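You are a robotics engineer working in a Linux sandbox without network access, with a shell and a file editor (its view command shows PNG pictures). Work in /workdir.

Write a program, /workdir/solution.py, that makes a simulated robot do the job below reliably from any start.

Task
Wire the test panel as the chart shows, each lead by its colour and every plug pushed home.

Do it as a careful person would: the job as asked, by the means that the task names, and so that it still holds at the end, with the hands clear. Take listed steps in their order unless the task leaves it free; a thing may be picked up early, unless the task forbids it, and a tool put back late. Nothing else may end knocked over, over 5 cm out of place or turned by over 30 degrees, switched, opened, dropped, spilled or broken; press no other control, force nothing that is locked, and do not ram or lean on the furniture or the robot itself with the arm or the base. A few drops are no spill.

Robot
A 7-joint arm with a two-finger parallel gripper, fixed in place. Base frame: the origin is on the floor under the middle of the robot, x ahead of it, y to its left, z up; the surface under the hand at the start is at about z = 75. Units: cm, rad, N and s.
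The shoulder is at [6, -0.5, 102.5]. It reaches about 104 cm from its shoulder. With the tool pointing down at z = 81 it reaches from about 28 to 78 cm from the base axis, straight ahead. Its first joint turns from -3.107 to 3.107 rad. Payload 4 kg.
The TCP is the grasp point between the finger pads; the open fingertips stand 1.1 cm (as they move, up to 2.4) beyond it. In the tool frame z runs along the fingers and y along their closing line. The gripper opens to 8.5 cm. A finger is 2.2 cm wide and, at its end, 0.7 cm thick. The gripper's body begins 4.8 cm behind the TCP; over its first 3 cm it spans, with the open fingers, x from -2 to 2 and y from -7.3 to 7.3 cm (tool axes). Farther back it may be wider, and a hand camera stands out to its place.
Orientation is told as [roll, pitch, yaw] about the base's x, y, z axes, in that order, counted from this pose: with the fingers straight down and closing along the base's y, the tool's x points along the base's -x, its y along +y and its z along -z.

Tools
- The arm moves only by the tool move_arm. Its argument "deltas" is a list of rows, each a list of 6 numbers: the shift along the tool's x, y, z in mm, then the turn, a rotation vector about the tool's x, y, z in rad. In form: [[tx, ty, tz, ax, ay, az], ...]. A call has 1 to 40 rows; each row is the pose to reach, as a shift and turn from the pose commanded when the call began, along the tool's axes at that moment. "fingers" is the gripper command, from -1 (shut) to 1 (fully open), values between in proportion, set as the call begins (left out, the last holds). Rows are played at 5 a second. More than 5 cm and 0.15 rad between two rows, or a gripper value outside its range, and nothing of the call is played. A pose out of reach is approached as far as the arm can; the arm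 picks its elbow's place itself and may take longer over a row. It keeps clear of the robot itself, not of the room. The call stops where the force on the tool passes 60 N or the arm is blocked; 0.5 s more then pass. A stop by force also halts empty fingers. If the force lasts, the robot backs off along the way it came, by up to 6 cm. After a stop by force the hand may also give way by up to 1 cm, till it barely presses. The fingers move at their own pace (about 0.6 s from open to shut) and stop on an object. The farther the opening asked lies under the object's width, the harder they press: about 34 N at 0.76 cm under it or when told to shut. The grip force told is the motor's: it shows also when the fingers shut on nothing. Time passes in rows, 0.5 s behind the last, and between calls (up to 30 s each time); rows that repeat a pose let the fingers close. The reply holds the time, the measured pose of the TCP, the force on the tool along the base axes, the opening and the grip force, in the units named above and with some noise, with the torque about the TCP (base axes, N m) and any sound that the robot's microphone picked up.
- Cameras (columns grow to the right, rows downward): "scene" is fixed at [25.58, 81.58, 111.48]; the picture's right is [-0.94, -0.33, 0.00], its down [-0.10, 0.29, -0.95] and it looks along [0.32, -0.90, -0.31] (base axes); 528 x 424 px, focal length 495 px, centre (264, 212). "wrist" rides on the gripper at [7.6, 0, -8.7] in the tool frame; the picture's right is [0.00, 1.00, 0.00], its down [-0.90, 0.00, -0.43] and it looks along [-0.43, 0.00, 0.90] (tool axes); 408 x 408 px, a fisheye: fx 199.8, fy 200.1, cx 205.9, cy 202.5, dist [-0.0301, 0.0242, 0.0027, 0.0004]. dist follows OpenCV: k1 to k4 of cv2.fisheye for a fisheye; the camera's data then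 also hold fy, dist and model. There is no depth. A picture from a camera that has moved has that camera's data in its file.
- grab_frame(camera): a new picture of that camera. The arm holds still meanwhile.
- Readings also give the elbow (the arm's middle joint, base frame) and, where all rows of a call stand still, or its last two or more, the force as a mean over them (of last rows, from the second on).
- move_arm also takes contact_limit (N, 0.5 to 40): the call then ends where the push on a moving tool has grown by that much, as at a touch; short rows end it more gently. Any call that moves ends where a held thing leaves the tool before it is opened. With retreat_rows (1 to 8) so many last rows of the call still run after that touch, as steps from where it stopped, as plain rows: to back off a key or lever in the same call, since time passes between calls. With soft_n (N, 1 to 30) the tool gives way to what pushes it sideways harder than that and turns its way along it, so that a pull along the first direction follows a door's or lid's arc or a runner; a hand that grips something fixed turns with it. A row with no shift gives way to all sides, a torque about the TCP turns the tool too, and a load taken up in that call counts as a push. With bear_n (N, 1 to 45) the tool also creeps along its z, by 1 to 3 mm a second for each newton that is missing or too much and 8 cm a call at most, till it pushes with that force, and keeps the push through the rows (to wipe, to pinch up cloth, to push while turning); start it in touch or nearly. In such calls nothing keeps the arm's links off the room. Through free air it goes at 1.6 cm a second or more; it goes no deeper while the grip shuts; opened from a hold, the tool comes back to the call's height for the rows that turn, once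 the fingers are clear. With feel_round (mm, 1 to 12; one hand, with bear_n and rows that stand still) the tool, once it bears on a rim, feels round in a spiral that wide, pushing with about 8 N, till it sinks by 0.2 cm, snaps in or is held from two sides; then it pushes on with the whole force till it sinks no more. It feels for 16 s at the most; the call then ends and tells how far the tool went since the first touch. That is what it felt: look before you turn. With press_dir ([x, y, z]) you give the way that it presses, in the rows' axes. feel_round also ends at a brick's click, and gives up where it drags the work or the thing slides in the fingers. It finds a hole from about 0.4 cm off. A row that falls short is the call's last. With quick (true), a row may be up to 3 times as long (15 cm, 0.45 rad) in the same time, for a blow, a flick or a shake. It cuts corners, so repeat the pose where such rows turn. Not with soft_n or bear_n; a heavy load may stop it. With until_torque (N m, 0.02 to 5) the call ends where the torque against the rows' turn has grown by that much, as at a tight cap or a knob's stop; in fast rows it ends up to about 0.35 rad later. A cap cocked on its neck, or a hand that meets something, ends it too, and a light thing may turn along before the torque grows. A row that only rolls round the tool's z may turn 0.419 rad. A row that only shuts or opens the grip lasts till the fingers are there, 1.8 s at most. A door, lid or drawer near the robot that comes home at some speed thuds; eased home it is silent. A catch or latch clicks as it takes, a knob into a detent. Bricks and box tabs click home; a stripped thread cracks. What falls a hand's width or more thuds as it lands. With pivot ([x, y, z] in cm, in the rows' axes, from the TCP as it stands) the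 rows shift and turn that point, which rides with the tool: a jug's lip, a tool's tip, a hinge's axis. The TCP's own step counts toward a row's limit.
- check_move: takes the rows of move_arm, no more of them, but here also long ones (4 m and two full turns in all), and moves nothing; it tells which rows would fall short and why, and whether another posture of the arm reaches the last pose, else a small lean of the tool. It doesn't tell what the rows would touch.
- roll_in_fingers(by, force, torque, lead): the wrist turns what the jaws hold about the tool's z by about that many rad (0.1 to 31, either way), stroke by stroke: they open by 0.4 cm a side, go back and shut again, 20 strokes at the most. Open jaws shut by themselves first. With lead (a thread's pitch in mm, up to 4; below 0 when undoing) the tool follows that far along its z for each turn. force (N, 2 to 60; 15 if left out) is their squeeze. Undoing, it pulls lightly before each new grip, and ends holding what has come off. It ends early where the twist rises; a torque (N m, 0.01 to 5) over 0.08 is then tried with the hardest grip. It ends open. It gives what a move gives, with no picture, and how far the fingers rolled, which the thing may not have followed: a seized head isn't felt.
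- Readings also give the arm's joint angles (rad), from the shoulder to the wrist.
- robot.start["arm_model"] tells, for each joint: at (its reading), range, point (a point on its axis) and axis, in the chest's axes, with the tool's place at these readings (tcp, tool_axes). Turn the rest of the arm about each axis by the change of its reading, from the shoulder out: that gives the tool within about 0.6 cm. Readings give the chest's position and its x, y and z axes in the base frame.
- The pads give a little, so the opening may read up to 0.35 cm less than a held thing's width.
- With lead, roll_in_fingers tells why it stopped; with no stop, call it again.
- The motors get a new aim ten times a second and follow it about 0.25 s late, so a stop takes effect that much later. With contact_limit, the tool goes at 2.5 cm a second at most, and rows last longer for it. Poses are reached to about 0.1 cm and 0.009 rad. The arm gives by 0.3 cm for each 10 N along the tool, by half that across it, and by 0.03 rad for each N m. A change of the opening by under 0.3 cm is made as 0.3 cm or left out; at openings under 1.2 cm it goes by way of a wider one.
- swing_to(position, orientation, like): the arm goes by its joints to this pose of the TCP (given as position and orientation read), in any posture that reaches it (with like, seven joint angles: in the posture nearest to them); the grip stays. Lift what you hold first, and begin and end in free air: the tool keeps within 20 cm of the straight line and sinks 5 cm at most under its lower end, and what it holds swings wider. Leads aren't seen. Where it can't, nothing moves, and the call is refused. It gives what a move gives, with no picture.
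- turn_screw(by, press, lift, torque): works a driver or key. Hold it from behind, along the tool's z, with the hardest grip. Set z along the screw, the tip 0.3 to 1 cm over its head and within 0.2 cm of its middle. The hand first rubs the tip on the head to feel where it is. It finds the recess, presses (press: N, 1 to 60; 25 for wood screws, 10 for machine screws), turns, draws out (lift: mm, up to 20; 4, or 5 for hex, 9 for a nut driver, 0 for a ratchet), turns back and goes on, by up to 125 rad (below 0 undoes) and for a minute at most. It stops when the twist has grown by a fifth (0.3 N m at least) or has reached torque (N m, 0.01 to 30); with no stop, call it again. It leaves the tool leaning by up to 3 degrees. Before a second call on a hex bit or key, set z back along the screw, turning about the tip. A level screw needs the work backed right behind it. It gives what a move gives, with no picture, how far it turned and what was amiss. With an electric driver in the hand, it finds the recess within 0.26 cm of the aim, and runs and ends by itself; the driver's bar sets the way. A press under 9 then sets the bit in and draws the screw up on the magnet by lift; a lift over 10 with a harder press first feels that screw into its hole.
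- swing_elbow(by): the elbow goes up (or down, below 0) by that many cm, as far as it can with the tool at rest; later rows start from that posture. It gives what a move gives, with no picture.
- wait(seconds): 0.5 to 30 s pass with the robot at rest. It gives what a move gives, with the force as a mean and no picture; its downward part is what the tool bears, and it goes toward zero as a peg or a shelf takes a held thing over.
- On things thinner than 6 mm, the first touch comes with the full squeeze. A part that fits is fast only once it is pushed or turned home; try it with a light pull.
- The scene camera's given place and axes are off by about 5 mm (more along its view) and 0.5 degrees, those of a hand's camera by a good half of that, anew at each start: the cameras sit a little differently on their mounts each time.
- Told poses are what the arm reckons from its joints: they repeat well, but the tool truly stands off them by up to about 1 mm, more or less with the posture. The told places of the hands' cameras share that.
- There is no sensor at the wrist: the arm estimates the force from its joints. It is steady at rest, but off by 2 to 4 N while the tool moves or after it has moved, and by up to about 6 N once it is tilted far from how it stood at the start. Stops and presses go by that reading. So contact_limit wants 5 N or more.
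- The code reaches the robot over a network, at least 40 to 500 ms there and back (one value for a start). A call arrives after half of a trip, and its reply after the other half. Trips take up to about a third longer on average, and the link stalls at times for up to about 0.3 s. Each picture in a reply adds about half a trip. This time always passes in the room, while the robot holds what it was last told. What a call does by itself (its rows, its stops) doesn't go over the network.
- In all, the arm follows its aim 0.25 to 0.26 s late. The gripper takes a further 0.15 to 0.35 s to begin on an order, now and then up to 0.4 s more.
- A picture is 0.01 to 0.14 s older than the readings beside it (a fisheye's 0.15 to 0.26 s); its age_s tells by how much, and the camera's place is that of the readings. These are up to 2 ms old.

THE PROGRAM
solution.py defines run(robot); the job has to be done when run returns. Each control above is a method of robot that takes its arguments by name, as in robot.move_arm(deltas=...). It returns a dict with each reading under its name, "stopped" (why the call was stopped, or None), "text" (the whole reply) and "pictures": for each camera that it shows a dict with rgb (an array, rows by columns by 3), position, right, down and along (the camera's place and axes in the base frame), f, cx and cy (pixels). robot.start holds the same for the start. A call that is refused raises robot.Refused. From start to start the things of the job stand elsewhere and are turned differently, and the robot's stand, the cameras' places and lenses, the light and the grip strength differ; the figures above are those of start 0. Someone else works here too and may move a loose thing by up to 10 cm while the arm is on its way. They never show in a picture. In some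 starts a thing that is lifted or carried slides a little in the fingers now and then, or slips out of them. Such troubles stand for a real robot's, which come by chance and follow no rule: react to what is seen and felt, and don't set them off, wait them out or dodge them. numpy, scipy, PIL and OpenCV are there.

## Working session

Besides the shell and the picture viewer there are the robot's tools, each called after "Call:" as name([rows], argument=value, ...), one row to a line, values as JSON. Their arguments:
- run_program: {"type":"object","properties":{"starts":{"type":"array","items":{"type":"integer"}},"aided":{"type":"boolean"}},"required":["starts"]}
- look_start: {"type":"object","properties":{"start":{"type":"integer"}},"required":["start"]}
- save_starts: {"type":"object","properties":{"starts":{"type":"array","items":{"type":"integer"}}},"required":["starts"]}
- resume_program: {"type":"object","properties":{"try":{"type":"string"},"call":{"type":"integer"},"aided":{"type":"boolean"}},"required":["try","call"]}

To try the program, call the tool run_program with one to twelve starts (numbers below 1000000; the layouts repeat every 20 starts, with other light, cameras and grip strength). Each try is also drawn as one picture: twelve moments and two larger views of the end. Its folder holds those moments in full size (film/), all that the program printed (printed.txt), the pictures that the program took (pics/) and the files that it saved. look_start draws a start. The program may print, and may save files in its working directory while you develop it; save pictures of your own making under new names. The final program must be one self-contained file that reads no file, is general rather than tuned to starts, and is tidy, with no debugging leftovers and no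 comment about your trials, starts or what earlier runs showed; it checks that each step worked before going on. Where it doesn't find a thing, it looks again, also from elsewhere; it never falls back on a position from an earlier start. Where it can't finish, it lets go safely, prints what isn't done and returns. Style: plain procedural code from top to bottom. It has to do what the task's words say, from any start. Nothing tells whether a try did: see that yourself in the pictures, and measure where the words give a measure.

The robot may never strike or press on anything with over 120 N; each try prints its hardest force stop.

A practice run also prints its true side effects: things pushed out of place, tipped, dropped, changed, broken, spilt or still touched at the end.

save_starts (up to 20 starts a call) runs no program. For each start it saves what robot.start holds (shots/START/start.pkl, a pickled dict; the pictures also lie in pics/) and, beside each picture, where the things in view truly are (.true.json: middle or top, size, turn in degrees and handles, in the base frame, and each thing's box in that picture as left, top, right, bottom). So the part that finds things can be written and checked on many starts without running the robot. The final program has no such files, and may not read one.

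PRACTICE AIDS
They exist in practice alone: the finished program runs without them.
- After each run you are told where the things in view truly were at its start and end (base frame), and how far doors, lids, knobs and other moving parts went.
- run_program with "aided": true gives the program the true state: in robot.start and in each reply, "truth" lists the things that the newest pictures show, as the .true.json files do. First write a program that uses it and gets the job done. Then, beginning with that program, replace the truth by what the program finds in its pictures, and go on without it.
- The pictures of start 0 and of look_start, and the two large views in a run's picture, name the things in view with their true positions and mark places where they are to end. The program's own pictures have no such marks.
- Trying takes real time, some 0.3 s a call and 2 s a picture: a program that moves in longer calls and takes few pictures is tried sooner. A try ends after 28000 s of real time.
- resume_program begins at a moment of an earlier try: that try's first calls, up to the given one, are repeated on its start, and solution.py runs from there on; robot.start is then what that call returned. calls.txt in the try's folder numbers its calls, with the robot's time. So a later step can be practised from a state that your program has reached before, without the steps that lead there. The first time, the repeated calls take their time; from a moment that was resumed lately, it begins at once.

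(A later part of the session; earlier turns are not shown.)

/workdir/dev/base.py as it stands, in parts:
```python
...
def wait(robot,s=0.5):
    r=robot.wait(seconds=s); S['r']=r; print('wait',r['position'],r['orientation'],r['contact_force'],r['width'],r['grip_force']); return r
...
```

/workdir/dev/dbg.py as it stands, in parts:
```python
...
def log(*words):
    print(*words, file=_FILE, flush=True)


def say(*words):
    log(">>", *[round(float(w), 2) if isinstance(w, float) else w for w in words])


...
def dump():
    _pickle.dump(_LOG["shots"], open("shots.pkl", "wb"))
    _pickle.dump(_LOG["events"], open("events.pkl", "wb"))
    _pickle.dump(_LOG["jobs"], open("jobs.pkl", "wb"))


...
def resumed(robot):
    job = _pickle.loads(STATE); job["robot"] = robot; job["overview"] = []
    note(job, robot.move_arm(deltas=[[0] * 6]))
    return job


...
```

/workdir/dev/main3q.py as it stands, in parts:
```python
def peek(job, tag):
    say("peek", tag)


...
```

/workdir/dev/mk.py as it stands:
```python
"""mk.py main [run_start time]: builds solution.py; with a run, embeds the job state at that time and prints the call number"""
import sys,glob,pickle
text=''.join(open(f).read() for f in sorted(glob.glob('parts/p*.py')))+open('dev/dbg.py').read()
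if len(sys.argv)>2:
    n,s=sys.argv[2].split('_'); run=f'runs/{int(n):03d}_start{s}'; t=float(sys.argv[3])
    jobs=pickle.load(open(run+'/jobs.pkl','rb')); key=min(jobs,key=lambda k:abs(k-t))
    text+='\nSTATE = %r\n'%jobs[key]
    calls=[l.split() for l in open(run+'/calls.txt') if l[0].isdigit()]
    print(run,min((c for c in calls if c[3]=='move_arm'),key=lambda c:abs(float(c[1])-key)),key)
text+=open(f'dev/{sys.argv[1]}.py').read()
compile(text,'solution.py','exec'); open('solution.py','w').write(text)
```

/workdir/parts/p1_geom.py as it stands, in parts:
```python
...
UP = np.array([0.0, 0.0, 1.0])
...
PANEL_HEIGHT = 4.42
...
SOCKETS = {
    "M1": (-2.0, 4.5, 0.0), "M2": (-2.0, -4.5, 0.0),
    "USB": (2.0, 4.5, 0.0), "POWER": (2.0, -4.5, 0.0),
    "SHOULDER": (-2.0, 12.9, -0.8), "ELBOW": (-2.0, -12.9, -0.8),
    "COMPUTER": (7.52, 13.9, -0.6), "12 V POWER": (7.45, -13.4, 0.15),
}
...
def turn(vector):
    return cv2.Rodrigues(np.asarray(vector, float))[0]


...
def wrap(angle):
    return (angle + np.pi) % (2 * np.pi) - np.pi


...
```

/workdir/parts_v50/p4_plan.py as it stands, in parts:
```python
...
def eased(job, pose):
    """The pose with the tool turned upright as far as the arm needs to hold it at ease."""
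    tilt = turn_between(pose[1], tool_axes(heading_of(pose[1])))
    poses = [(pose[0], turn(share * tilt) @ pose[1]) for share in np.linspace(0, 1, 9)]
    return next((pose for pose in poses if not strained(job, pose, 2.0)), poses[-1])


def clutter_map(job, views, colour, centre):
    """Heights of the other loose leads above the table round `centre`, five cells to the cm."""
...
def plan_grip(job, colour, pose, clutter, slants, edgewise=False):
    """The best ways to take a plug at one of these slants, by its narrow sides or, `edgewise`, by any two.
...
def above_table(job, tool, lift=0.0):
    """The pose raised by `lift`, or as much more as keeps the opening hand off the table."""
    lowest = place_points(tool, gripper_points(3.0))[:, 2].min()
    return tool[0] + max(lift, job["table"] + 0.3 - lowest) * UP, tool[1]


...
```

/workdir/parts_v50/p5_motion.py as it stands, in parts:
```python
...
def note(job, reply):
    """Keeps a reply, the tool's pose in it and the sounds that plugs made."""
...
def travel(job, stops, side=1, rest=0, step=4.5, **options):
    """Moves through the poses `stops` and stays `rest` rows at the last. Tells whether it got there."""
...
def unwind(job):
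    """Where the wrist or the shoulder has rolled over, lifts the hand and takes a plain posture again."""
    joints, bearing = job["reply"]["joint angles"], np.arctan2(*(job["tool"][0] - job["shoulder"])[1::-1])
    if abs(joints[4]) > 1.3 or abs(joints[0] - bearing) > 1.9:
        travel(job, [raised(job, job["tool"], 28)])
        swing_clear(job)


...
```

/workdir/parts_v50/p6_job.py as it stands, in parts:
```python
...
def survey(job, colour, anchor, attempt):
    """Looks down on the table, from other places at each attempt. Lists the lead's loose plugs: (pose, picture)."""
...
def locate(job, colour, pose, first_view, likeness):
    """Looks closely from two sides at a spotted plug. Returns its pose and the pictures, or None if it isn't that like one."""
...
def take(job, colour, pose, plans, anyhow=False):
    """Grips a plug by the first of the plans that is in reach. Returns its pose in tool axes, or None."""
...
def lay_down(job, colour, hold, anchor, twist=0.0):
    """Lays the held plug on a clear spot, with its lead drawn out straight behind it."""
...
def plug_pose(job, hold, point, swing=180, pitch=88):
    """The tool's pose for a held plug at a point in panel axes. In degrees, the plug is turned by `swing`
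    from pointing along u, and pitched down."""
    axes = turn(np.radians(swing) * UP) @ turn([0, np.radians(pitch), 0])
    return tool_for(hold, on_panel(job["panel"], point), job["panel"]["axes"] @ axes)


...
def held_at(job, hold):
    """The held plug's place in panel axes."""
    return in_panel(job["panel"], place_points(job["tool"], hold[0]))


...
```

View /workdir/dev/sheet_a.png

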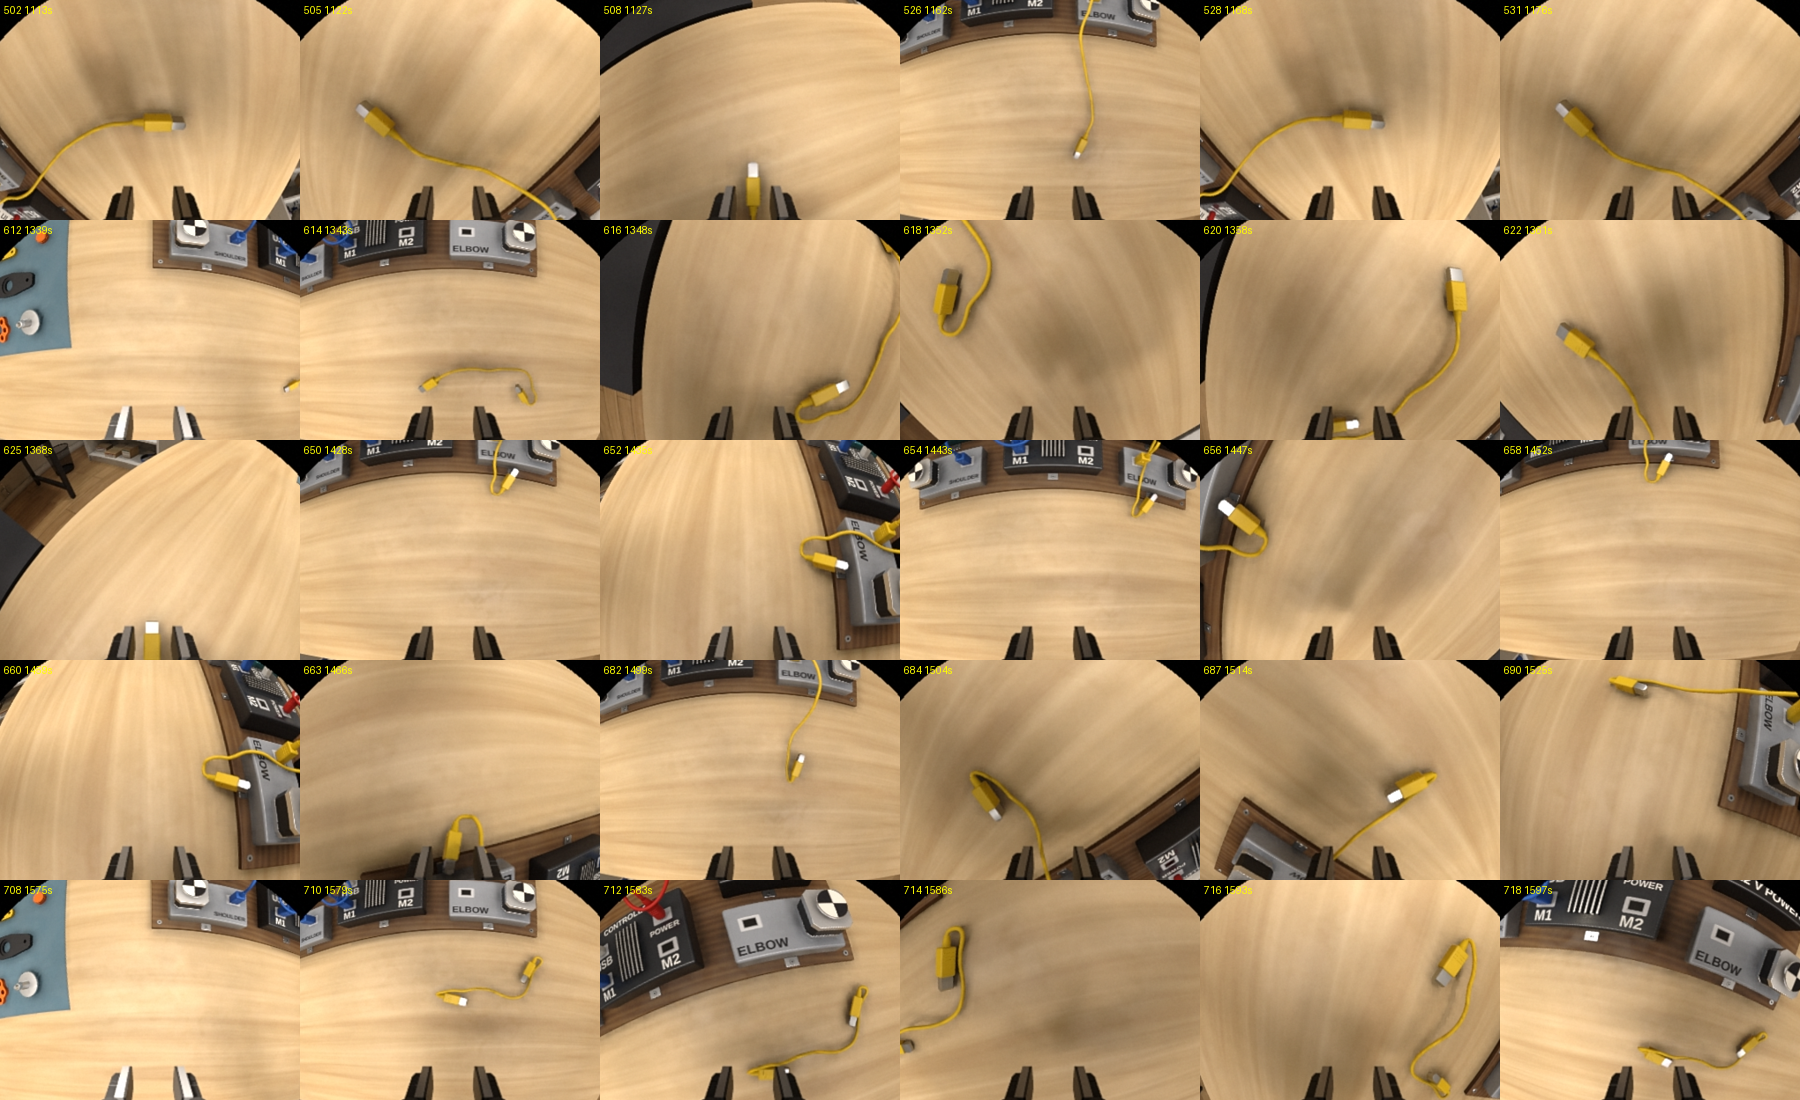

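View /workdir/dev/sheet_b.png

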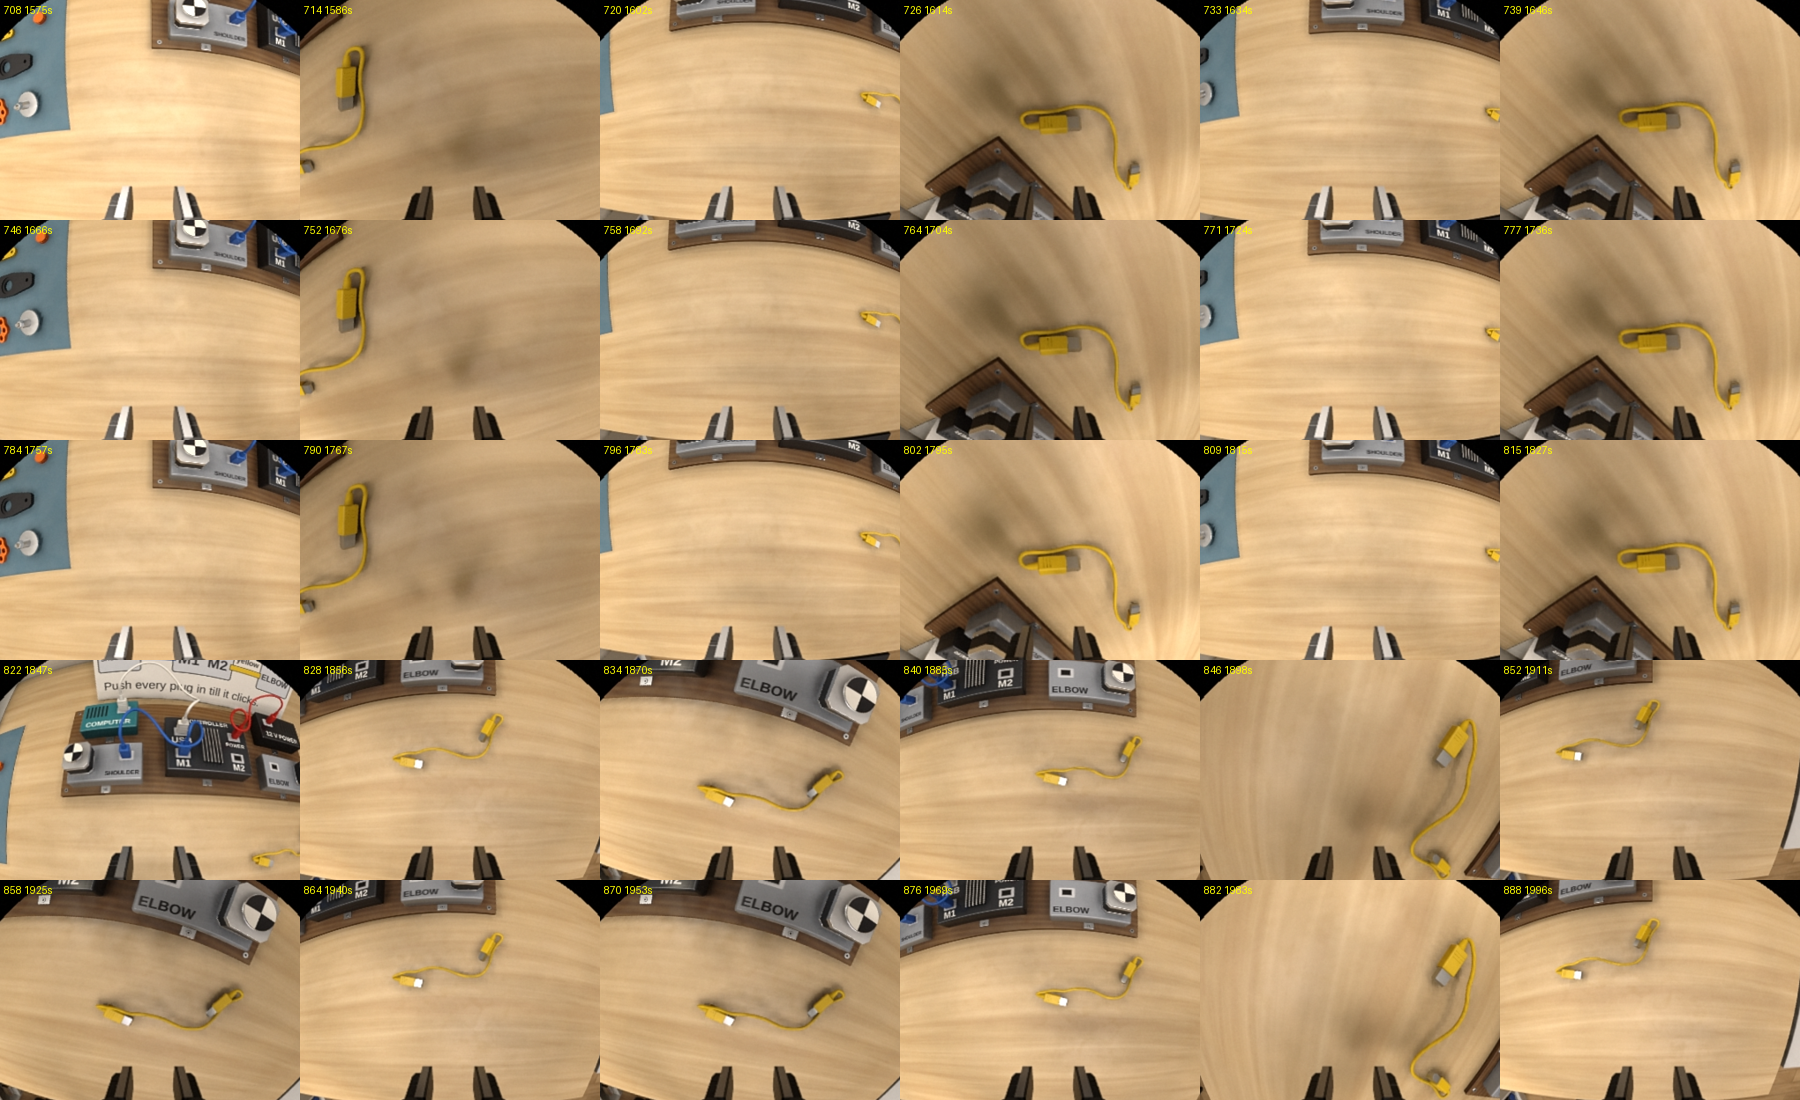

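```bash
cd /workdir; cat dev/state.py; sed -n 290,299p runs/072_start319/calls.txt
```

```text
"""state.py RUN_START seated...: job state of an unaided run from its pictures"""
import sys,glob,json,pickle,numpy as np
sys.path.insert(0,'dev')
import final_v49 as S
from PIL import Image
def load(p):
    d=json.load(open(p+'.json')); d['rgb']=np.array(Image.open(p+'.png').convert('RGB')); return d
n,s=sys.argv[1].split('_'); run=f'runs/{int(n):03d}_start{s}'
fs=sorted(glob.glob(run+'/pics/*_wrist.png'),key=lambda f:int(f.split('/')[-1].split('_')[0]))[1:7]
pics=[load(f[:-4]) for f in fs]
p,_=S.rough_panel(S.make_view(load(run+'/pics/000_scene')))
views=[S.make_view(q) for q in pics]
p,m=S.lock_on_panel(views[0],p)
p,mount,c,e=S.adjust(pics,p)
st=pickle.load(open(f'shots/{200+int(s)%20}/start.pkl','rb'))
job={"shoulder":S.shoulder_place(st),"mount":mount,"heard":set(),"seated":set(S.SOCKETS)-set(sys.argv[2:]),"tried":np.zeros(3),"width":3.0,"rng":np.random.default_rng(0),
 "panel":p,"table":p['at'][2]-S.PANEL_HEIGHT,"gains":S.colour_gains(views,p),"misses":0,"laid":None}
job["leads"]=S.read_chart(job,views[4])
print(p['at'],m,c,e,job['leads'],job['shoulder'])
pickle.dump({0.0:pickle.dumps(job)},open(run+'/jobs.pkl','wb'))
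290 644.7 s move_arm
291 645.9 s move_arm
292 647.4 s move_arm
293 649.8 s move_arm
294 651.3 s move_arm
295 652.8 s move_arm
296 667.0 s swing_to
297 668.7 s move_arm
298 668.8 s grab_frame
299 674.0 s move_arm
```

```bash
cd /workdir && python3 dev/state.py 72_319 M2 && cat > dev/m_v0.py <<'E'


def check_hold(job, colour, hold):
    pass


def draw_out(job, colour, hold, anchor, twist):
    def spot(swing, ahead, height):
        return np.array([*SOCKETS[anchor][:2], height]) + turn(np.radians(swing) * UP) @ [ahead, 0, 0]

    upright = min((hold[1] @ turn([k * np.pi / 2, 0, 0]) for k in range(4)), key=lambda axes: axes[2, 2])
    swing = 178
    high, side = SOCKETS[anchor][2] + 3.8, np.sign(job["winding"])
    for ahead, height, yaw, pitch in PRE:
        pose = above_table(job, eased(job, plug_pose(job, (hold[0], upright), spot(swing, ahead, high + height), swing + yaw, pitch)))
        travel(job, [pose], side, rest=3, step=2)
        say("  pre", held_at(job, hold) - SOCKETS[anchor], job["reply"]["contact_force"], job["reply"]["stopped"])
        peek(job, "pre")
    near, twisted, straight, rest = (
        eased(job, plug_pose(job, (hold[0], upright @ turn([share * twist, 0, 0])), spot(swing, ahead, height), swing, 0))
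        for ahead, height, share in ((19, high, 0), (25, high, 1), (FAR, high, 1), (BACK, 0.8 - PANEL_HEIGHT, REST)))
    travel(job, [near, twisted], side, rest=2, step=2)
    travel(job, [straight], side, rest=3, step=0.2, contact_limit=6)
    say("  taut", held_at(job, hold) - SOCKETS[anchor], swing, twist, job["reply"]["contact_force"], job["reply"]["stopped"])
    return above_table(job, rest)


def run(robot):
    global FAR, BACK, REST, PRE
    job = resumed(robot)
    colour = job["colour"] = job.get("colour", "yellow")
    anchor = job["leads"][colour][0]
    try:
        for PRE, FAR, BACK, REST, twist in SERIES + [(None,) * 5]:
            unwind(job)
            pose, view = survey(job, colour, anchor, 0)[0]
            found = locate(job, colour, pose, view, 0.6)
            if not FAR or not found:
                break
            pose, clutter = found[0], clutter_map(job, found[1], colour, found[0][0])
            roll = wrap(2 * np.arctan2(pose[1][2, 1], pose[1][2, 2])) / 2
            if abs(roll) < 0.45:
                break
            hold = take(job, colour, pose, plan_grip(job, colour, pose, clutter, (25, 12, 0), True), True)
            if hold:
                lay_down(job, colour, hold, anchor, twist)
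    except Exception:
        log(traceback.format_exc()); print("CRASH")
    dump()


E
(cat dev/m_v0.py; echo 'SERIES = [([(20, 2, 0, 30), (11, 1, 0, 85), (16, 2, 0, 40)], 28.3, 25.7, 0.5, 0.9), ([(20, 2, 0, 30), (11, 1, 0, 85), (16, 2, 0, 40)], 28.3, 25.7, 0.5, -0.9)]') > dev/m_v.py; python3 dev/mk.py m_v 72_319 0
```

```text
[ 21.6680227  -61.6763595   79.45246681] 0.92141306 35 0.09381754606077664 {'white': ('USB', 'COMPUTER'), 'red': ('POWER', '12 V POWER'), 'blue': ('M1', 'SHOULDER'), 'yellow': ('ELBOW', 'M2')} [ 5.4500e+00 -6.0000e-02  1.0247e+02]
runs/072_start319 ['2', '8.7', 's', 'move_arm'] 0.0
```

Call:
resume_program(try="072_start319", call=297, aided=true)

```text
start 319: the program ran to its end; ended at 808 s after 74 calls; force stops 0; side effects: none; picture: runs/073_start319/film.png
truly, at the start (base frame, cm): blue lead middle [7.2, -42.8, 75.4]; blue plug middle [21.9, -41.2, 75.6], turned -83.0 degrees; blue plug middle [-7.6, -44.6, 75.6], turned -83.0 degrees; yellow lead middle [41.6, -44.8, 75.4]; yellow plug middle [56.4, -43.7, 75.6], turned -86.0 degrees; yellow plug middle [26.7, -45.7, 75.6], turned -86.0 degrees; white lead middle [-0.8, -52.2, 75.3]; white plug middle [13.7, -49.9, 75.4], turned -81.0 degrees; white plug middle [-15.2, -54.6, 75.4], turned -81.0 degrees; red lead middle [40.8, -51.2, 75.3]; red plug middle [55.4, -52.5, 75.5], turned -95.0 degrees; red plug middle [26.2, -49.7, 75.5], turned -95.0 degrees
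truly, at the end (base frame, cm): blue plug middle [34.6, -59.6, 79.8], turned 0.0 degrees; yellow lead middle [9.3, -50.1, 79.8]; yellow plug middle [8.6, -37.1, 75.9], turned -110.0 degrees; yellow plug middle [8.9, -59.5, 79.9], turned -180.0 degrees; white lead middle [29.0, -69.1, 84.7]; red lead middle [14.4, -67.0, 83.6]; red plug middle [17.3, -63.7, 80.9], turned -1.0 degrees; red plug middle [8.3, -69.1, 80.8], turned 1.0 degrees; wiring chart middle [20.8, -84.6, 88.3], turned 177.0 degrees
```

```bash
cd /workdir; cp dev/final_v50.py solution.py; grep '^>>' runs/073_start319/log.txt | cut -c1-200 | grep -v 'shot' | grep -v spotted; grep -A12 Traceback runs/073_start319/log.txt
```

```text
>>   faces [-24.6 -12.4  -3.7] rpy [ 89.   8. 162.] err(d,w,n) [-0.17 -0.14 -0.1 ] yaw 7.8 tilt -1.3 [(3.8, 2, 0.98), (9.8, 37, 0.93), (2.2, 88, 0.98), (4.2, -5, 0.92)]
>>   plan 0.41 open 2.52 slant 25 up 0.99 stretch 46.27
>>   confirm 0.98 0.05 [ 0.    0.94 -0.01]
>>   gripped 1.2 short [0.03 0.03 0.02]
>>   pre [-19.97   0.74   5.78] [0.8, 0.1, -1.1] None
>> [scene 4] pre t704 [-21.1 -12.1   5.6] y-2 t61; [ -2.2 -12.8   0.4] y89 t2;
>>   pre [-12.83   0.51   4.83] [-1.3, 0.0, 0.0] None
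>> [scene 5] pre t709 [-14.6 -12.4   5.1] y-2 t19; [ -2.2 -12.8   0.4] y89 t2;
>>   pre [-15.95   0.54   5.81] [-0.2, -1.2, -1.4] None
>> [scene 6] pre t711 [-17.2 -12.4   5.8] y-3 t51; [ -2.2 -12.8   0.4] y89 t2;
>>   taut [-28.25   0.99   3.82] 178 0.9 [0.8, -3.2, 0.0] None
>>   lay down [-25.44 -12.93  -0.92] 1.2
>> [scene 7] laid down t726 [-24.  -11.7  -3.7] y-21 t88;
>>   faces [-23.8 -11.8  -3.8] rpy [ 90.   3. 158.] err(d,w,n) [-0.16 -0.18 -0.06] yaw -1.0 tilt -1.1 [(3.9, 2, 0.98), (9.1, 37, 0.94), (2.0, -89, 0.98), (9.3, -35, 0.91)]
>>   plan 0.72 open 2.52 slant 25 up 1.0 stretch 49.53
>>   confirm 0.99 0.11 [-0.07  0.75 -0.01]
>>   gripped 1.2 short [-0.04  0.04  0.01]
>>   pre [-20.02   0.75   5.79] [0.4, -0.4, -0.3] None
>> [scene 12] pre t767 [-21.2 -12.2   5.6] y-2 t61; [ -2.2 -12.8   0.4] y89 t2;
>>   pre [-12.75   0.51   4.8 ] [0.0, 0.2, -1.4] None
>> [scene 13] pre t769 [-14.6 -12.4   5. ] y-2 t17; [ -2.2 -12.8   0.4] y89 t2;
>>   pre [-15.98   0.46   5.82] [-0.2, -0.2, -0.2] None
>> [scene 14] pre t771 [-17.3 -12.4   5.8] y-2 t50; [ -2.2 -12.8   0.4] y89 t2;
>>   taut [-28.26   0.95   3.79] 178 -0.9 [-1.7, -3.2, 0.1] None
>>   lay down [-25.32 -11.23  -0.92] 1.2
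>> [scene 15] laid down t786 [-24.6 -13.1  -3.6] y-20 t83; [ -2.2 -12.8   0.4] y89 t3;
>>   faces [-24.5 -13.1  -3.7] rpy [ 89.   8. 160.] err(d,w,n) [-0.09 -0.16 -0.01] yaw 6.5 tilt -0.8 [(3.0, 4, 0.98), (7.9, 37, 0.93), (1.7, 89, 0.98), (3.4, -2, 0.9)]
```

```bash
cd /workdir && (cat dev/m_v0.py; echo 'SERIES = [([(23, 0, 0, 0), (24.0, 0, 75, 0), (24, 0, 0, 0)], 28.3, 25.7, 0.5, 0.9)]') > dev/m_v.py; python3 dev/mk.py m_v 72_319 0
```

```text
runs/072_start319 ['2', '8.7', 's', 'move_arm'] 0.0
```

Call:
resume_program(try="072_start319", call=297, aided=true)

```text
start 319: the program ran to its end; ended at 748 s after 41 calls; force stops 0; side effects: none; picture: runs/074_start319/film.png
truly, at the start (base frame, cm): blue lead middle [7.2, -42.8, 75.4]; blue plug middle [21.9, -41.2, 75.6], turned -83.0 degrees; blue plug middle [-7.6, -44.6, 75.6], turned -83.0 degrees; yellow lead middle [41.6, -44.8, 75.4]; yellow plug middle [56.4, -43.7, 75.6], turned -86.0 degrees; yellow plug middle [26.7, -45.7, 75.6], turned -86.0 degrees; white lead middle [-0.8, -52.2, 75.3]; white plug middle [13.7, -49.9, 75.4], turned -81.0 degrees; white plug middle [-15.2, -54.6, 75.4], turned -81.0 degrees; red lead middle [40.8, -51.2, 75.3]; red plug middle [55.4, -52.5, 75.5], turned -95.0 degrees; red plug middle [26.2, -49.7, 75.5], turned -95.0 degrees
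truly, at the end (base frame, cm): blue lead middle [29.2, -60.8, 83.8]; blue plug middle [26.3, -59.6, 80.7], turned 0.0 degrees; blue plug middle [34.6, -59.6, 79.8], turned 0.0 degrees; yellow lead middle [10.3, -50.4, 79.3]; yellow plug middle [9.9, -37.0, 75.8], turned -98.0 degrees; yellow plug middle [8.9, -59.5, 79.9], turned -180.0 degrees; white lead middle [29.0, -69.1, 84.7]; white plug middle [35.7, -69.2, 80.3], turned -180.0 degrees; red lead middle [14.4, -67.0, 83.6]; red plug middle [8.3, -69.1, 80.8], turned 1.0 degrees; wiring chart middle [20.8, -84.6, 88.3], turned 177.0 degrees
```

```bash
cd /workdir; grep '^>>' runs/074_start319/log.txt | cut -c1-170 | grep -E 'faces|pre|taut|laid'; (cat dev/m_v0.py; echo 'SERIES = [([], 28.6, 26.8, 1.0, 1.1)]') > dev/m_v.py; python3 dev/mk.py m_v 72_319 0
```

```text
>>   faces [-24.6 -12.4  -3.7] rpy [ 89.   8. 162.] err(d,w,n) [-0.16 -0.18 -0.12] yaw 7.4 tilt -1.3 [(3.8, 2, 0.98), (10.0, 36, 0.93), (2.2, 88, 0.98), (4.2, -5, 0.93)]
>>   pre [-23.03   0.82   3.87] [0.5, -0.7, -0.6] None
>> [scene 4] pre t704 [-23.9 -12.1   3.2] y31 t92; [ -2.2 -12.9   0.4] y89 t2;
>>   pre [-23.99   0.84   3.82] [-1.3, -0.8, 0.2] None
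>> [scene 5] pre t707 [-25.7 -11.    3.1] y-81 t92; [ -2.2 -12.8   0.4] y89 t3;
>>   pre [-23.94   0.87   3.75] [0.7, 0.9, 0.0] None
>> [scene 6] pre t710 [-24.9 -12.1   3.1] y29 t92; [ -2.2 -12.8   0.4] y89 t2;
>>   taut [-28.27   0.97   3.79] 178 0.9 [-0.7, -3.4, 0.9] None
>> [scene 7] laid down t725 [-24.7 -11.8  -3.7] y-8 t90;
>>   faces [-24.5 -11.9  -3.9] rpy [  90.    1. -172.] err(d,w,n) [-0.13 -0.21 -0.1 ] yaw 2.7 tilt -1.4 [(3.5, 7, 0.98), (3.7, 9, 0.94), (2.0, -89, 0.98), (9.6, -36, 0.9)
runs/072_start319 ['2', '8.7', 's', 'move_arm'] 0.0
```

Call:
resume_program(try="072_start319", call=297, aided=true)

```text
start 319: the program ran to its end; ended at 739 s after 35 calls; force stops 0; side effects: none; picture: runs/075_start319/film.png
truly, at the start (base frame, cm): blue lead middle [7.2, -42.8, 75.4]; blue plug middle [21.9, -41.2, 75.6], turned -83.0 degrees; blue plug middle [-7.6, -44.6, 75.6], turned -83.0 degrees; yellow lead middle [41.6, -44.8, 75.4]; yellow plug middle [56.4, -43.7, 75.6], turned -86.0 degrees; yellow plug middle [26.7, -45.7, 75.6], turned -86.0 degrees; white lead middle [-0.8, -52.2, 75.3]; white plug middle [13.7, -49.9, 75.4], turned -81.0 degrees; white plug middle [-15.2, -54.6, 75.4], turned -81.0 degrees; red lead middle [40.8, -51.2, 75.3]; red plug middle [55.4, -52.5, 75.5], turned -95.0 degrees; red plug middle [26.2, -49.7, 75.5], turned -95.0 degrees
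truly, at the end (base frame, cm): blue plug middle [26.3, -59.6, 80.7], turned 0.0 degrees; yellow lead middle [9.4, -50.8, 79.2]; yellow plug middle [10.5, -38.6, 75.7], turned -51.0 degrees; yellow plug middle [8.9, -59.5, 79.9], turned -180.0 degrees; red lead middle [14.4, -67.0, 83.6]; red plug middle [17.3, -63.7, 80.9], turned -1.0 degrees; red plug middle [8.3, -69.1, 80.8], turned 1.0 degrees; wiring chart middle [20.8, -84.6, 88.3], turned 177.0 degrees
```

```bash
cd /workdir; cp dev/final_v50.py solution.py; grep '^>>' runs/075_start319/log.txt | cut -c1-170 | grep -E 'faces|pre|taut|la[iy]'
```

```text
>>   faces [-24.6 -12.4  -3.7] rpy [ 89.   8. 162.] err(d,w,n) [-0.16 -0.15 -0.1 ] yaw 7.6 tilt -1.2 [(3.9, 1, 0.98), (10.0, 36, 0.93), (2.3, 88, 0.98), (4.2, -4, 0.93)]
>>   taut [-28.53   0.98   3.79] 178 1.1 [-0.1, -4.4, -0.5] None
>>   lay down [-26.59 -13.85  -0.25] 1.2
>> [scene 4] laid down t716 [-23.1 -11.2  -3.8] y38 t90;
>>   faces [-22.9 -11.3  -3.9] rpy [ 89.   1. 146.] err(d,w,n) [-0.2  -0.11 -0.01] yaw -35.0 tilt -1.0 [(4.2, 6, 0.98), (4.5, 9, 0.93), (2.2, 89, 0.98), (10.3, -35, 0.91)
```

```bash
cd /workdir && python3 - <<'E'
t=open('dev/m_v0.py').read()
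t=t.replace("for ahead, height, yaw, pitch in PRE:","for ahead, where, height, yaw, pitch, wait in PRE:").replace("spot(swing, ahead, high + height)","spot(where, ahead, high + height)")
t=t.replace('''        peek(job, "pre")
''','''        if wait:
            peek(job, "pre")
        for _ in range(wait // 20):
            note(job, job["robot"].wait(seconds=20))
''')
open('dev/m_v0.py','w').write(t)
E
(cat dev/m_v0.py; echo 'SERIES = [([(20,178,2,0,30,0), (12,150,3,0,70,0), (9,100,2,15,85,w), (12,150,3,0,70,0), (16,178,2,0,40,0)], 28.3, 25.7, 0.0, 0.0) for w in (1, 100)]') > dev/m_v.py; python3 dev/mk.py m_v 72_319 0
```

```text
runs/072_start319 ['2', '8.7', 's', 'move_arm'] 0.0
```

Call:
resume_program(try="072_start319", call=297, aided=true)

```text
start 319: the program ran to its end; ended at 926 s after 80 calls; force stops 0; side effects: none; picture: runs/076_start319/film.png
truly, at the start (base frame, cm): blue lead middle [7.2, -42.8, 75.4]; blue plug middle [21.9, -41.2, 75.6], turned -83.0 degrees; blue plug middle [-7.6, -44.6, 75.6], turned -83.0 degrees; yellow lead middle [41.6, -44.8, 75.4]; yellow plug middle [56.4, -43.7, 75.6], turned -86.0 degrees; yellow plug middle [26.7, -45.7, 75.6], turned -86.0 degrees; white lead middle [-0.8, -52.2, 75.3]; white plug middle [13.7, -49.9, 75.4], turned -81.0 degrees; white plug middle [-15.2, -54.6, 75.4], turned -81.0 degrees; red lead middle [40.8, -51.2, 75.3]; red plug middle [55.4, -52.5, 75.5], turned -95.0 degrees; red plug middle [26.2, -49.7, 75.5], turned -95.0 degrees
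truly, at the end (base frame, cm): blue lead middle [29.2, -60.8, 83.8]; blue plug middle [26.3, -59.6, 80.7], turned 0.0 degrees; blue plug middle [34.6, -59.6, 79.8], turned 0.0 degrees; yellow lead middle [12.0, -50.2, 81.0]; yellow plug middle [10.2, -37.2, 76.4], turned -95.0 degrees; yellow plug middle [8.8, -59.5, 79.9], turned -180.0 degrees; white lead middle [29.0, -69.1, 84.7]; white plug middle [35.7, -69.2, 80.3], turned -180.0 degrees; red lead middle [14.4, -67.0, 83.6]; red plug middle [8.3, -69.1, 80.8], turned 1.0 degrees; wiring chart middle [20.8, -84.6, 88.3], turned 177.0 degrees
```

```bash
cd /workdir; cp dev/final_v50.py solution.py; grep '^>>' runs/076_start319/log.txt | cut -c1-170 | grep -E 'faces|pre|taut|la[iy]'
```

```text
>>   faces [-24.6 -12.4  -3.7] rpy [ 89.   8. 162.] err(d,w,n) [-0.16 -0.15 -0.1 ] yaw 10.0 tilt -1.5 [(3.8, 1, 0.98), (9.8, 36, 0.92), (2.2, 88, 0.98), (4.1, -6, 0.93)]
>>   pre [-19.96   0.72   5.79] [0.2, -0.4, -0.3] None
>>   pre [-10.46   6.01   6.78] [0.0, -0.2, -0.1] None
>>   pre [-1.5   8.84  5.8 ] [-1.6, -0.2, -0.2] None
>> [scene 4] pre t709 [-3.6 -4.1  6. ] y11 t8; [ -2.2 -12.9   0.4] y89 t2;
>>   pre [-10.45   6.     6.88] [0.1, -1.4, -1.2] None
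>>   pre [-16.     0.57   5.77] [0.8, 0.7, -0.9] None
>>   taut [-28.25   1.     3.79] 178 0.0 [-0.4, -2.7, -0.2] None
>>   lay down [-25.27 -12.09  -1.63] 1.2
>> [scene 5] laid down t728 [-24.9 -12.3  -3.5] y-6 t79; [ -2.2 -12.8   0.4] y89 t2;
>>   faces [-24.7 -12.3  -3.6] rpy [ 89.  12. 174.] err(d,w,n) [-0.12 -0.17 -0.02] yaw 5.3 tilt -1.1 [(3.4, 7, 0.99), (8.7, 37, 0.92), (2.1, 88, 0.98), (8.8, -38, 0.9)]
>>   pre [-20.02   0.67   5.83] [0.3, -0.4, -1.2] None
>>   pre [-10.33   6.02   6.79] [0.6, 0.1, -1.0] None
>>   pre [-1.66  8.76  5.77] [-1.1, 0.0, -0.3] None
>> [scene 10] pre t782 [-3.8 -4.1  6. ] y12 t5; [ -2.2 -12.8   0.4] y89 t2;
>>   pre [-10.39   6.04   6.9 ] [-0.1, -1.9, -1.1] None
>>   pre [-15.99   0.49   5.75] [0.6, -1.2, -1.0] None
>>   taut [-28.25   1.     3.83] 178 0.0 [1.4, -2.1, 0.0] None
>>   lay down [-25.31 -12.09  -1.63] 1.2
>> [scene 11] laid down t903 [-24.5 -11.5  -3.1] y-5 t69; [ -2.2 -12.9   0.4] y89 t2;
>>   faces [-24.3 -11.5  -3.2] rpy [  93.   21. -174.] err(d,w,n) [-0.09 -0.18  0.  ] yaw 3.0 tilt 0.2 [(3.1, 11, 0.99), (3.2, 12, 0.9), (1.9, -87, 0.99), (7.0, -52, 0.9)
```

```bash
cd /workdir && sed -i 's/    swing = 178/    swing = 180 + 42 * twist/' dev/m_v0.py && (cat dev/m_v0.py; echo 'SERIES = [([], 28.5, 25.7, 0.5, -0.9)]') > dev/m_v.py; python3 dev/mk.py m_v 72_319 0
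```

```text
runs/072_start319 ['2', '8.7', 's', 'move_arm'] 0.0
```

Call:
resume_program(try="072_start319", call=297, aided=true)

```text
start 319: the program ran to its end; ended at 733 s after 33 calls; force stops 0; side effects: none; picture: runs/077_start319/film.png
truly, at the start (base frame, cm): blue lead middle [7.2, -42.8, 75.4]; blue plug middle [21.9, -41.2, 75.6], turned -83.0 degrees; blue plug middle [-7.6, -44.6, 75.6], turned -83.0 degrees; yellow lead middle [41.6, -44.8, 75.4]; yellow plug middle [56.4, -43.7, 75.6], turned -86.0 degrees; yellow plug middle [26.7, -45.7, 75.6], turned -86.0 degrees; white lead middle [-0.8, -52.2, 75.3]; white plug middle [13.7, -49.9, 75.4], turned -81.0 degrees; white plug middle [-15.2, -54.6, 75.4], turned -81.0 degrees; red lead middle [40.8, -51.2, 75.3]; red plug middle [55.4, -52.5, 75.5], turned -95.0 degrees; red plug middle [26.2, -49.7, 75.5], turned -95.0 degrees
truly, at the end (base frame, cm): blue lead middle [29.2, -60.8, 83.8]; blue plug middle [26.3, -59.6, 80.7], turned 0.0 degrees; yellow lead middle [14.5, -51.6, 79.5]; yellow plug middle [22.7, -41.1, 75.9], turned -149.0 degrees; yellow plug middle [8.9, -59.5, 79.9], turned -180.0 degrees; white lead middle [29.0, -69.1, 84.7]; white plug middle [35.7, -69.2, 80.3], turned -180.0 degrees; white plug middle [26.3, -63.6, 80.8], turned 180.0 degrees; red lead middle [14.4, -67.0, 83.6]; red plug middle [17.3, -63.7, 80.9], turned -1.0 degrees; red plug middle [8.3, -69.1, 80.8], turned 1.0 degrees; wiring chart middle [20.8, -84.6, 88.3], turned 177.0 degrees
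```

```bash
cd /workdir; grep '^>>' runs/077_start319/log.txt | cut -c1-170 | grep -E 'faces|pre|taut|la[iy]'; (cat dev/m_v0.py; echo 'SERIES = [([], 28.5, 25.7, 0.5, 0.9)]') > dev/m_v.py; python3 dev/mk.py m_v 72_319 0
```

```text
>>   faces [-24.6 -12.4  -3.7] rpy [ 89.   8. 162.] err(d,w,n) [-0.17 -0.15 -0.11] yaw 8.7 tilt -1.2 [(3.8, 1, 0.98), (10.0, 36, 0.93), (2.1, 88, 0.98), (4.1, -5, 0.93)]
>>   taut [-22.15  17.49   3.28] 142.2 -0.9 [-2.9, -1.9, -0.2] None
>>   lay down [-19.95   2.12  -0.92] 1.2
>> [scene 4] laid down t716 [-20.6   1.   -3.6] y-59 t85; [ -2.2 -12.8   0.4] y89 t3;
>>   faces [-20.5   0.8  -3.7] rpy [ 90.   6. 121.] err(d,w,n) [-0.19 -0.19 -0.01] yaw 4.5 tilt -1.3 [(3.6, 9, 0.98), (6.6, 30, 0.92), (2.0, 89, 0.98), (8.4, -36, 0.95)]
runs/072_start319 ['2', '8.7', 's', 'move_arm'] 0.0
```

Call:
resume_program(try="072_start319", call=297, aided=true)

```text
start 319: the program ran to its end; ended at 712 s after 29 calls; force stops 0; side effects: none; picture: runs/078_start319/film.png
truly, at the start (base frame, cm): blue lead middle [7.2, -42.8, 75.4]; blue plug middle [21.9, -41.2, 75.6], turned -83.0 degrees; blue plug middle [-7.6, -44.6, 75.6], turned -83.0 degrees; yellow lead middle [41.6, -44.8, 75.4]; yellow plug middle [56.4, -43.7, 75.6], turned -86.0 degrees; yellow plug middle [26.7, -45.7, 75.6], turned -86.0 degrees; white lead middle [-0.8, -52.2, 75.3]; white plug middle [13.7, -49.9, 75.4], turned -81.0 degrees; white plug middle [-15.2, -54.6, 75.4], turned -81.0 degrees; red lead middle [40.8, -51.2, 75.3]; red plug middle [55.4, -52.5, 75.5], turned -95.0 degrees; red plug middle [26.2, -49.7, 75.5], turned -95.0 degrees
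truly, at the end (base frame, cm): blue lead middle [29.2, -60.8, 83.8]; yellow lead middle [6.8, -52.7, 79.3]; yellow plug middle [-2.4, -44.1, 75.8], turned -60.0 degrees; white lead middle [29.0, -69.1, 84.7]
CRASH
```

```bash
cd /workdir; cp dev/final_v50.py solution.py; grep '^>>' runs/078_start319/log.txt | cut -c1-170 | grep -E 'faces|pre|taut|la[iy]'
```

```text
>>   faces [-24.6 -12.4  -3.7] rpy [ 89.   8. 162.] err(d,w,n) [-0.16 -0.15 -0.11] yaw 6.5 tilt -1.4 [(3.8, 1, 0.98), (9.9, 36, 0.93), (2.2, 89, 0.98), (4.1, -4, 0.93)]
>>   taut [-16.49 -12.25   3.52] 217.8 0.9 [0.4, -0.5, 0.3] None
>>   lay down [-19.93 -27.88  -0.92] 1.2
>> [scene 4] laid down t710 [-17.6 -24.1  -3.7] y29 t89;
```

```bash
cd /workdir && cp dev/final_v50.py solution.py && cmp solution.py runs/072_start310/solution.py && echo same as tested && grep -nE '\b(say|peek|report|check_hold|open|pickle|truth)\b *[\(\[]' solution.py; grep -n 'print(' solution.py; grep -nE '#' solution.py | cut -c1-150
```

```text
same as tested
1266:        print("Nothing is wired: the panel was not found.")
1271:    print("Not done, no plug in: " + ", ".join(missing) if missing else "All four leads are plugged in.")
21:CAMERA = np.array([7.6, 0.0, -8.7])  # the hand camera, in tool axes
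22:WRIST = 31.0  # from the TCP back to the wrist
24:PATIENCE = 3600.0  # seconds after which no new attempt is begun
25:RETRIES = 4  # attempts at a lead's second plug before its first is plugged in anew
26:FINGER_ROW = 226  # below this row the hand's picture shows the gripper
28:# The chart's four links, each with the socket first that leaves room for the loose end on
29:# its left. The back row comes first, because the hand reaches it across the front row.
32:# The panel. Blocks are (u from, u to, v from, v to, w of the top).
54:# The plugs: the grip's length, half width, half thickness and edge radius; the metal tip's
55:# length, half width and half thickness. A tapering sleeve joins the grip to the cable.
61:TAUT = 28.8  # from a socket to the far plug's origin when the lead is drawn straight
62:# Ways to draw a lead to its first socket, each of which rolls the far plug differently: how far in front
63:# and to the left of the socket it hangs, how far left it is laid half way and at the end, and the plug's swing.
70:WOOD = np.array([1.0, 0.885, 0.71])  # the table's hue where the white lead looks white
73:# ---------------------------------------------------------------- geometry and cameras
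139:# ---------------------------------------------------------------- finding the panel
249:# ---------------------------------------------------------------- finding the leads
468:# ---------------------------------------------------------------- planning a grip
634:# ---------------------------------------------------------------- moving the arm
779:# ---------------------------------------------------------------- looking
897:# ---------------------------------------------------------------- taking and laying down
1016:            bias = 0.3 * (-1) ** attempt  # a plug on its side is twisted each way in turn
1025:# ---------------------------------------------------------------- plugging in
```

View /workdir/runs/072_start315/film.png

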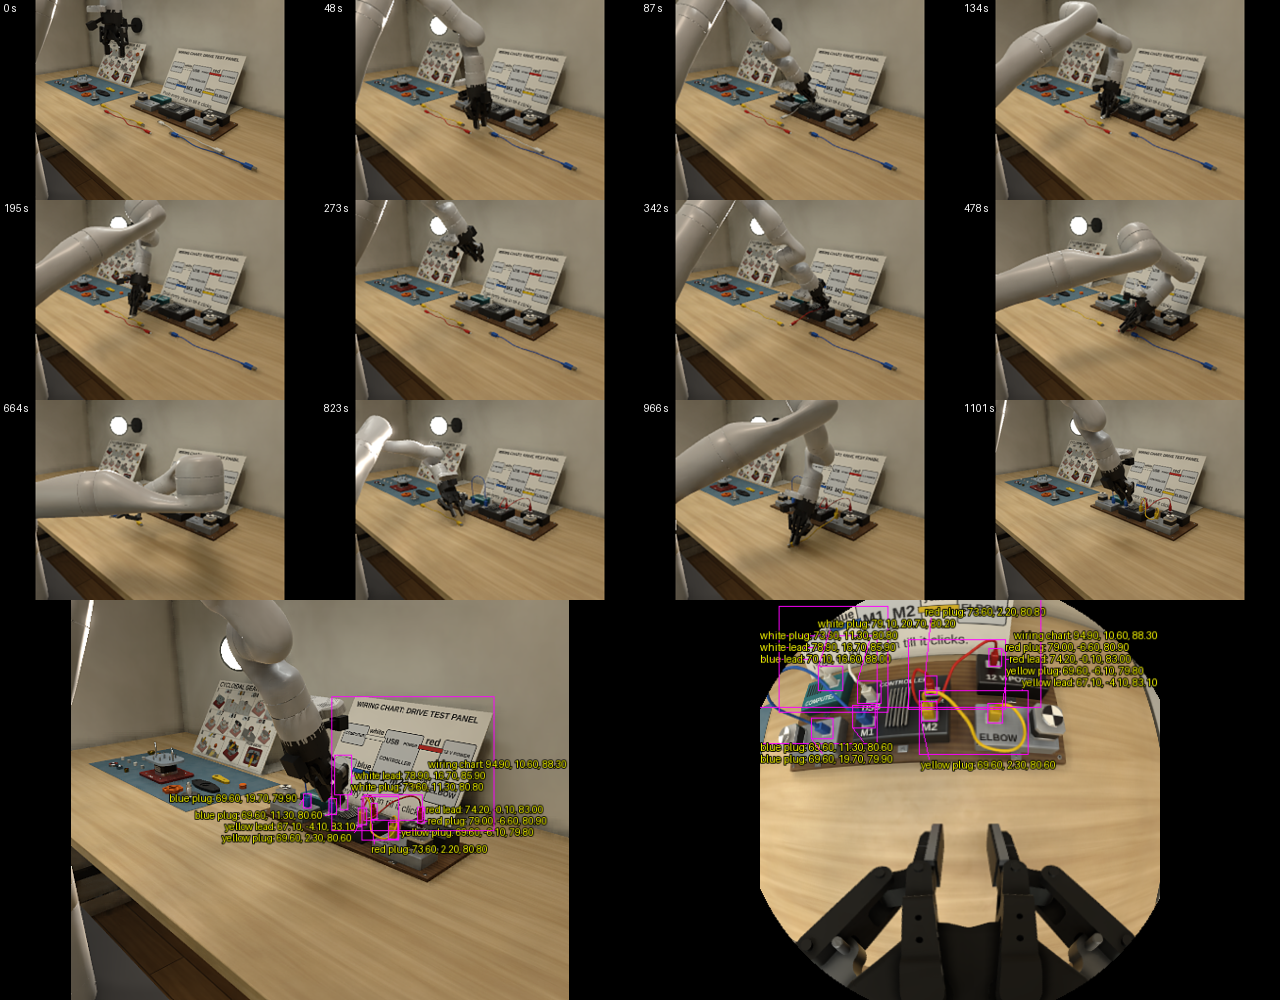

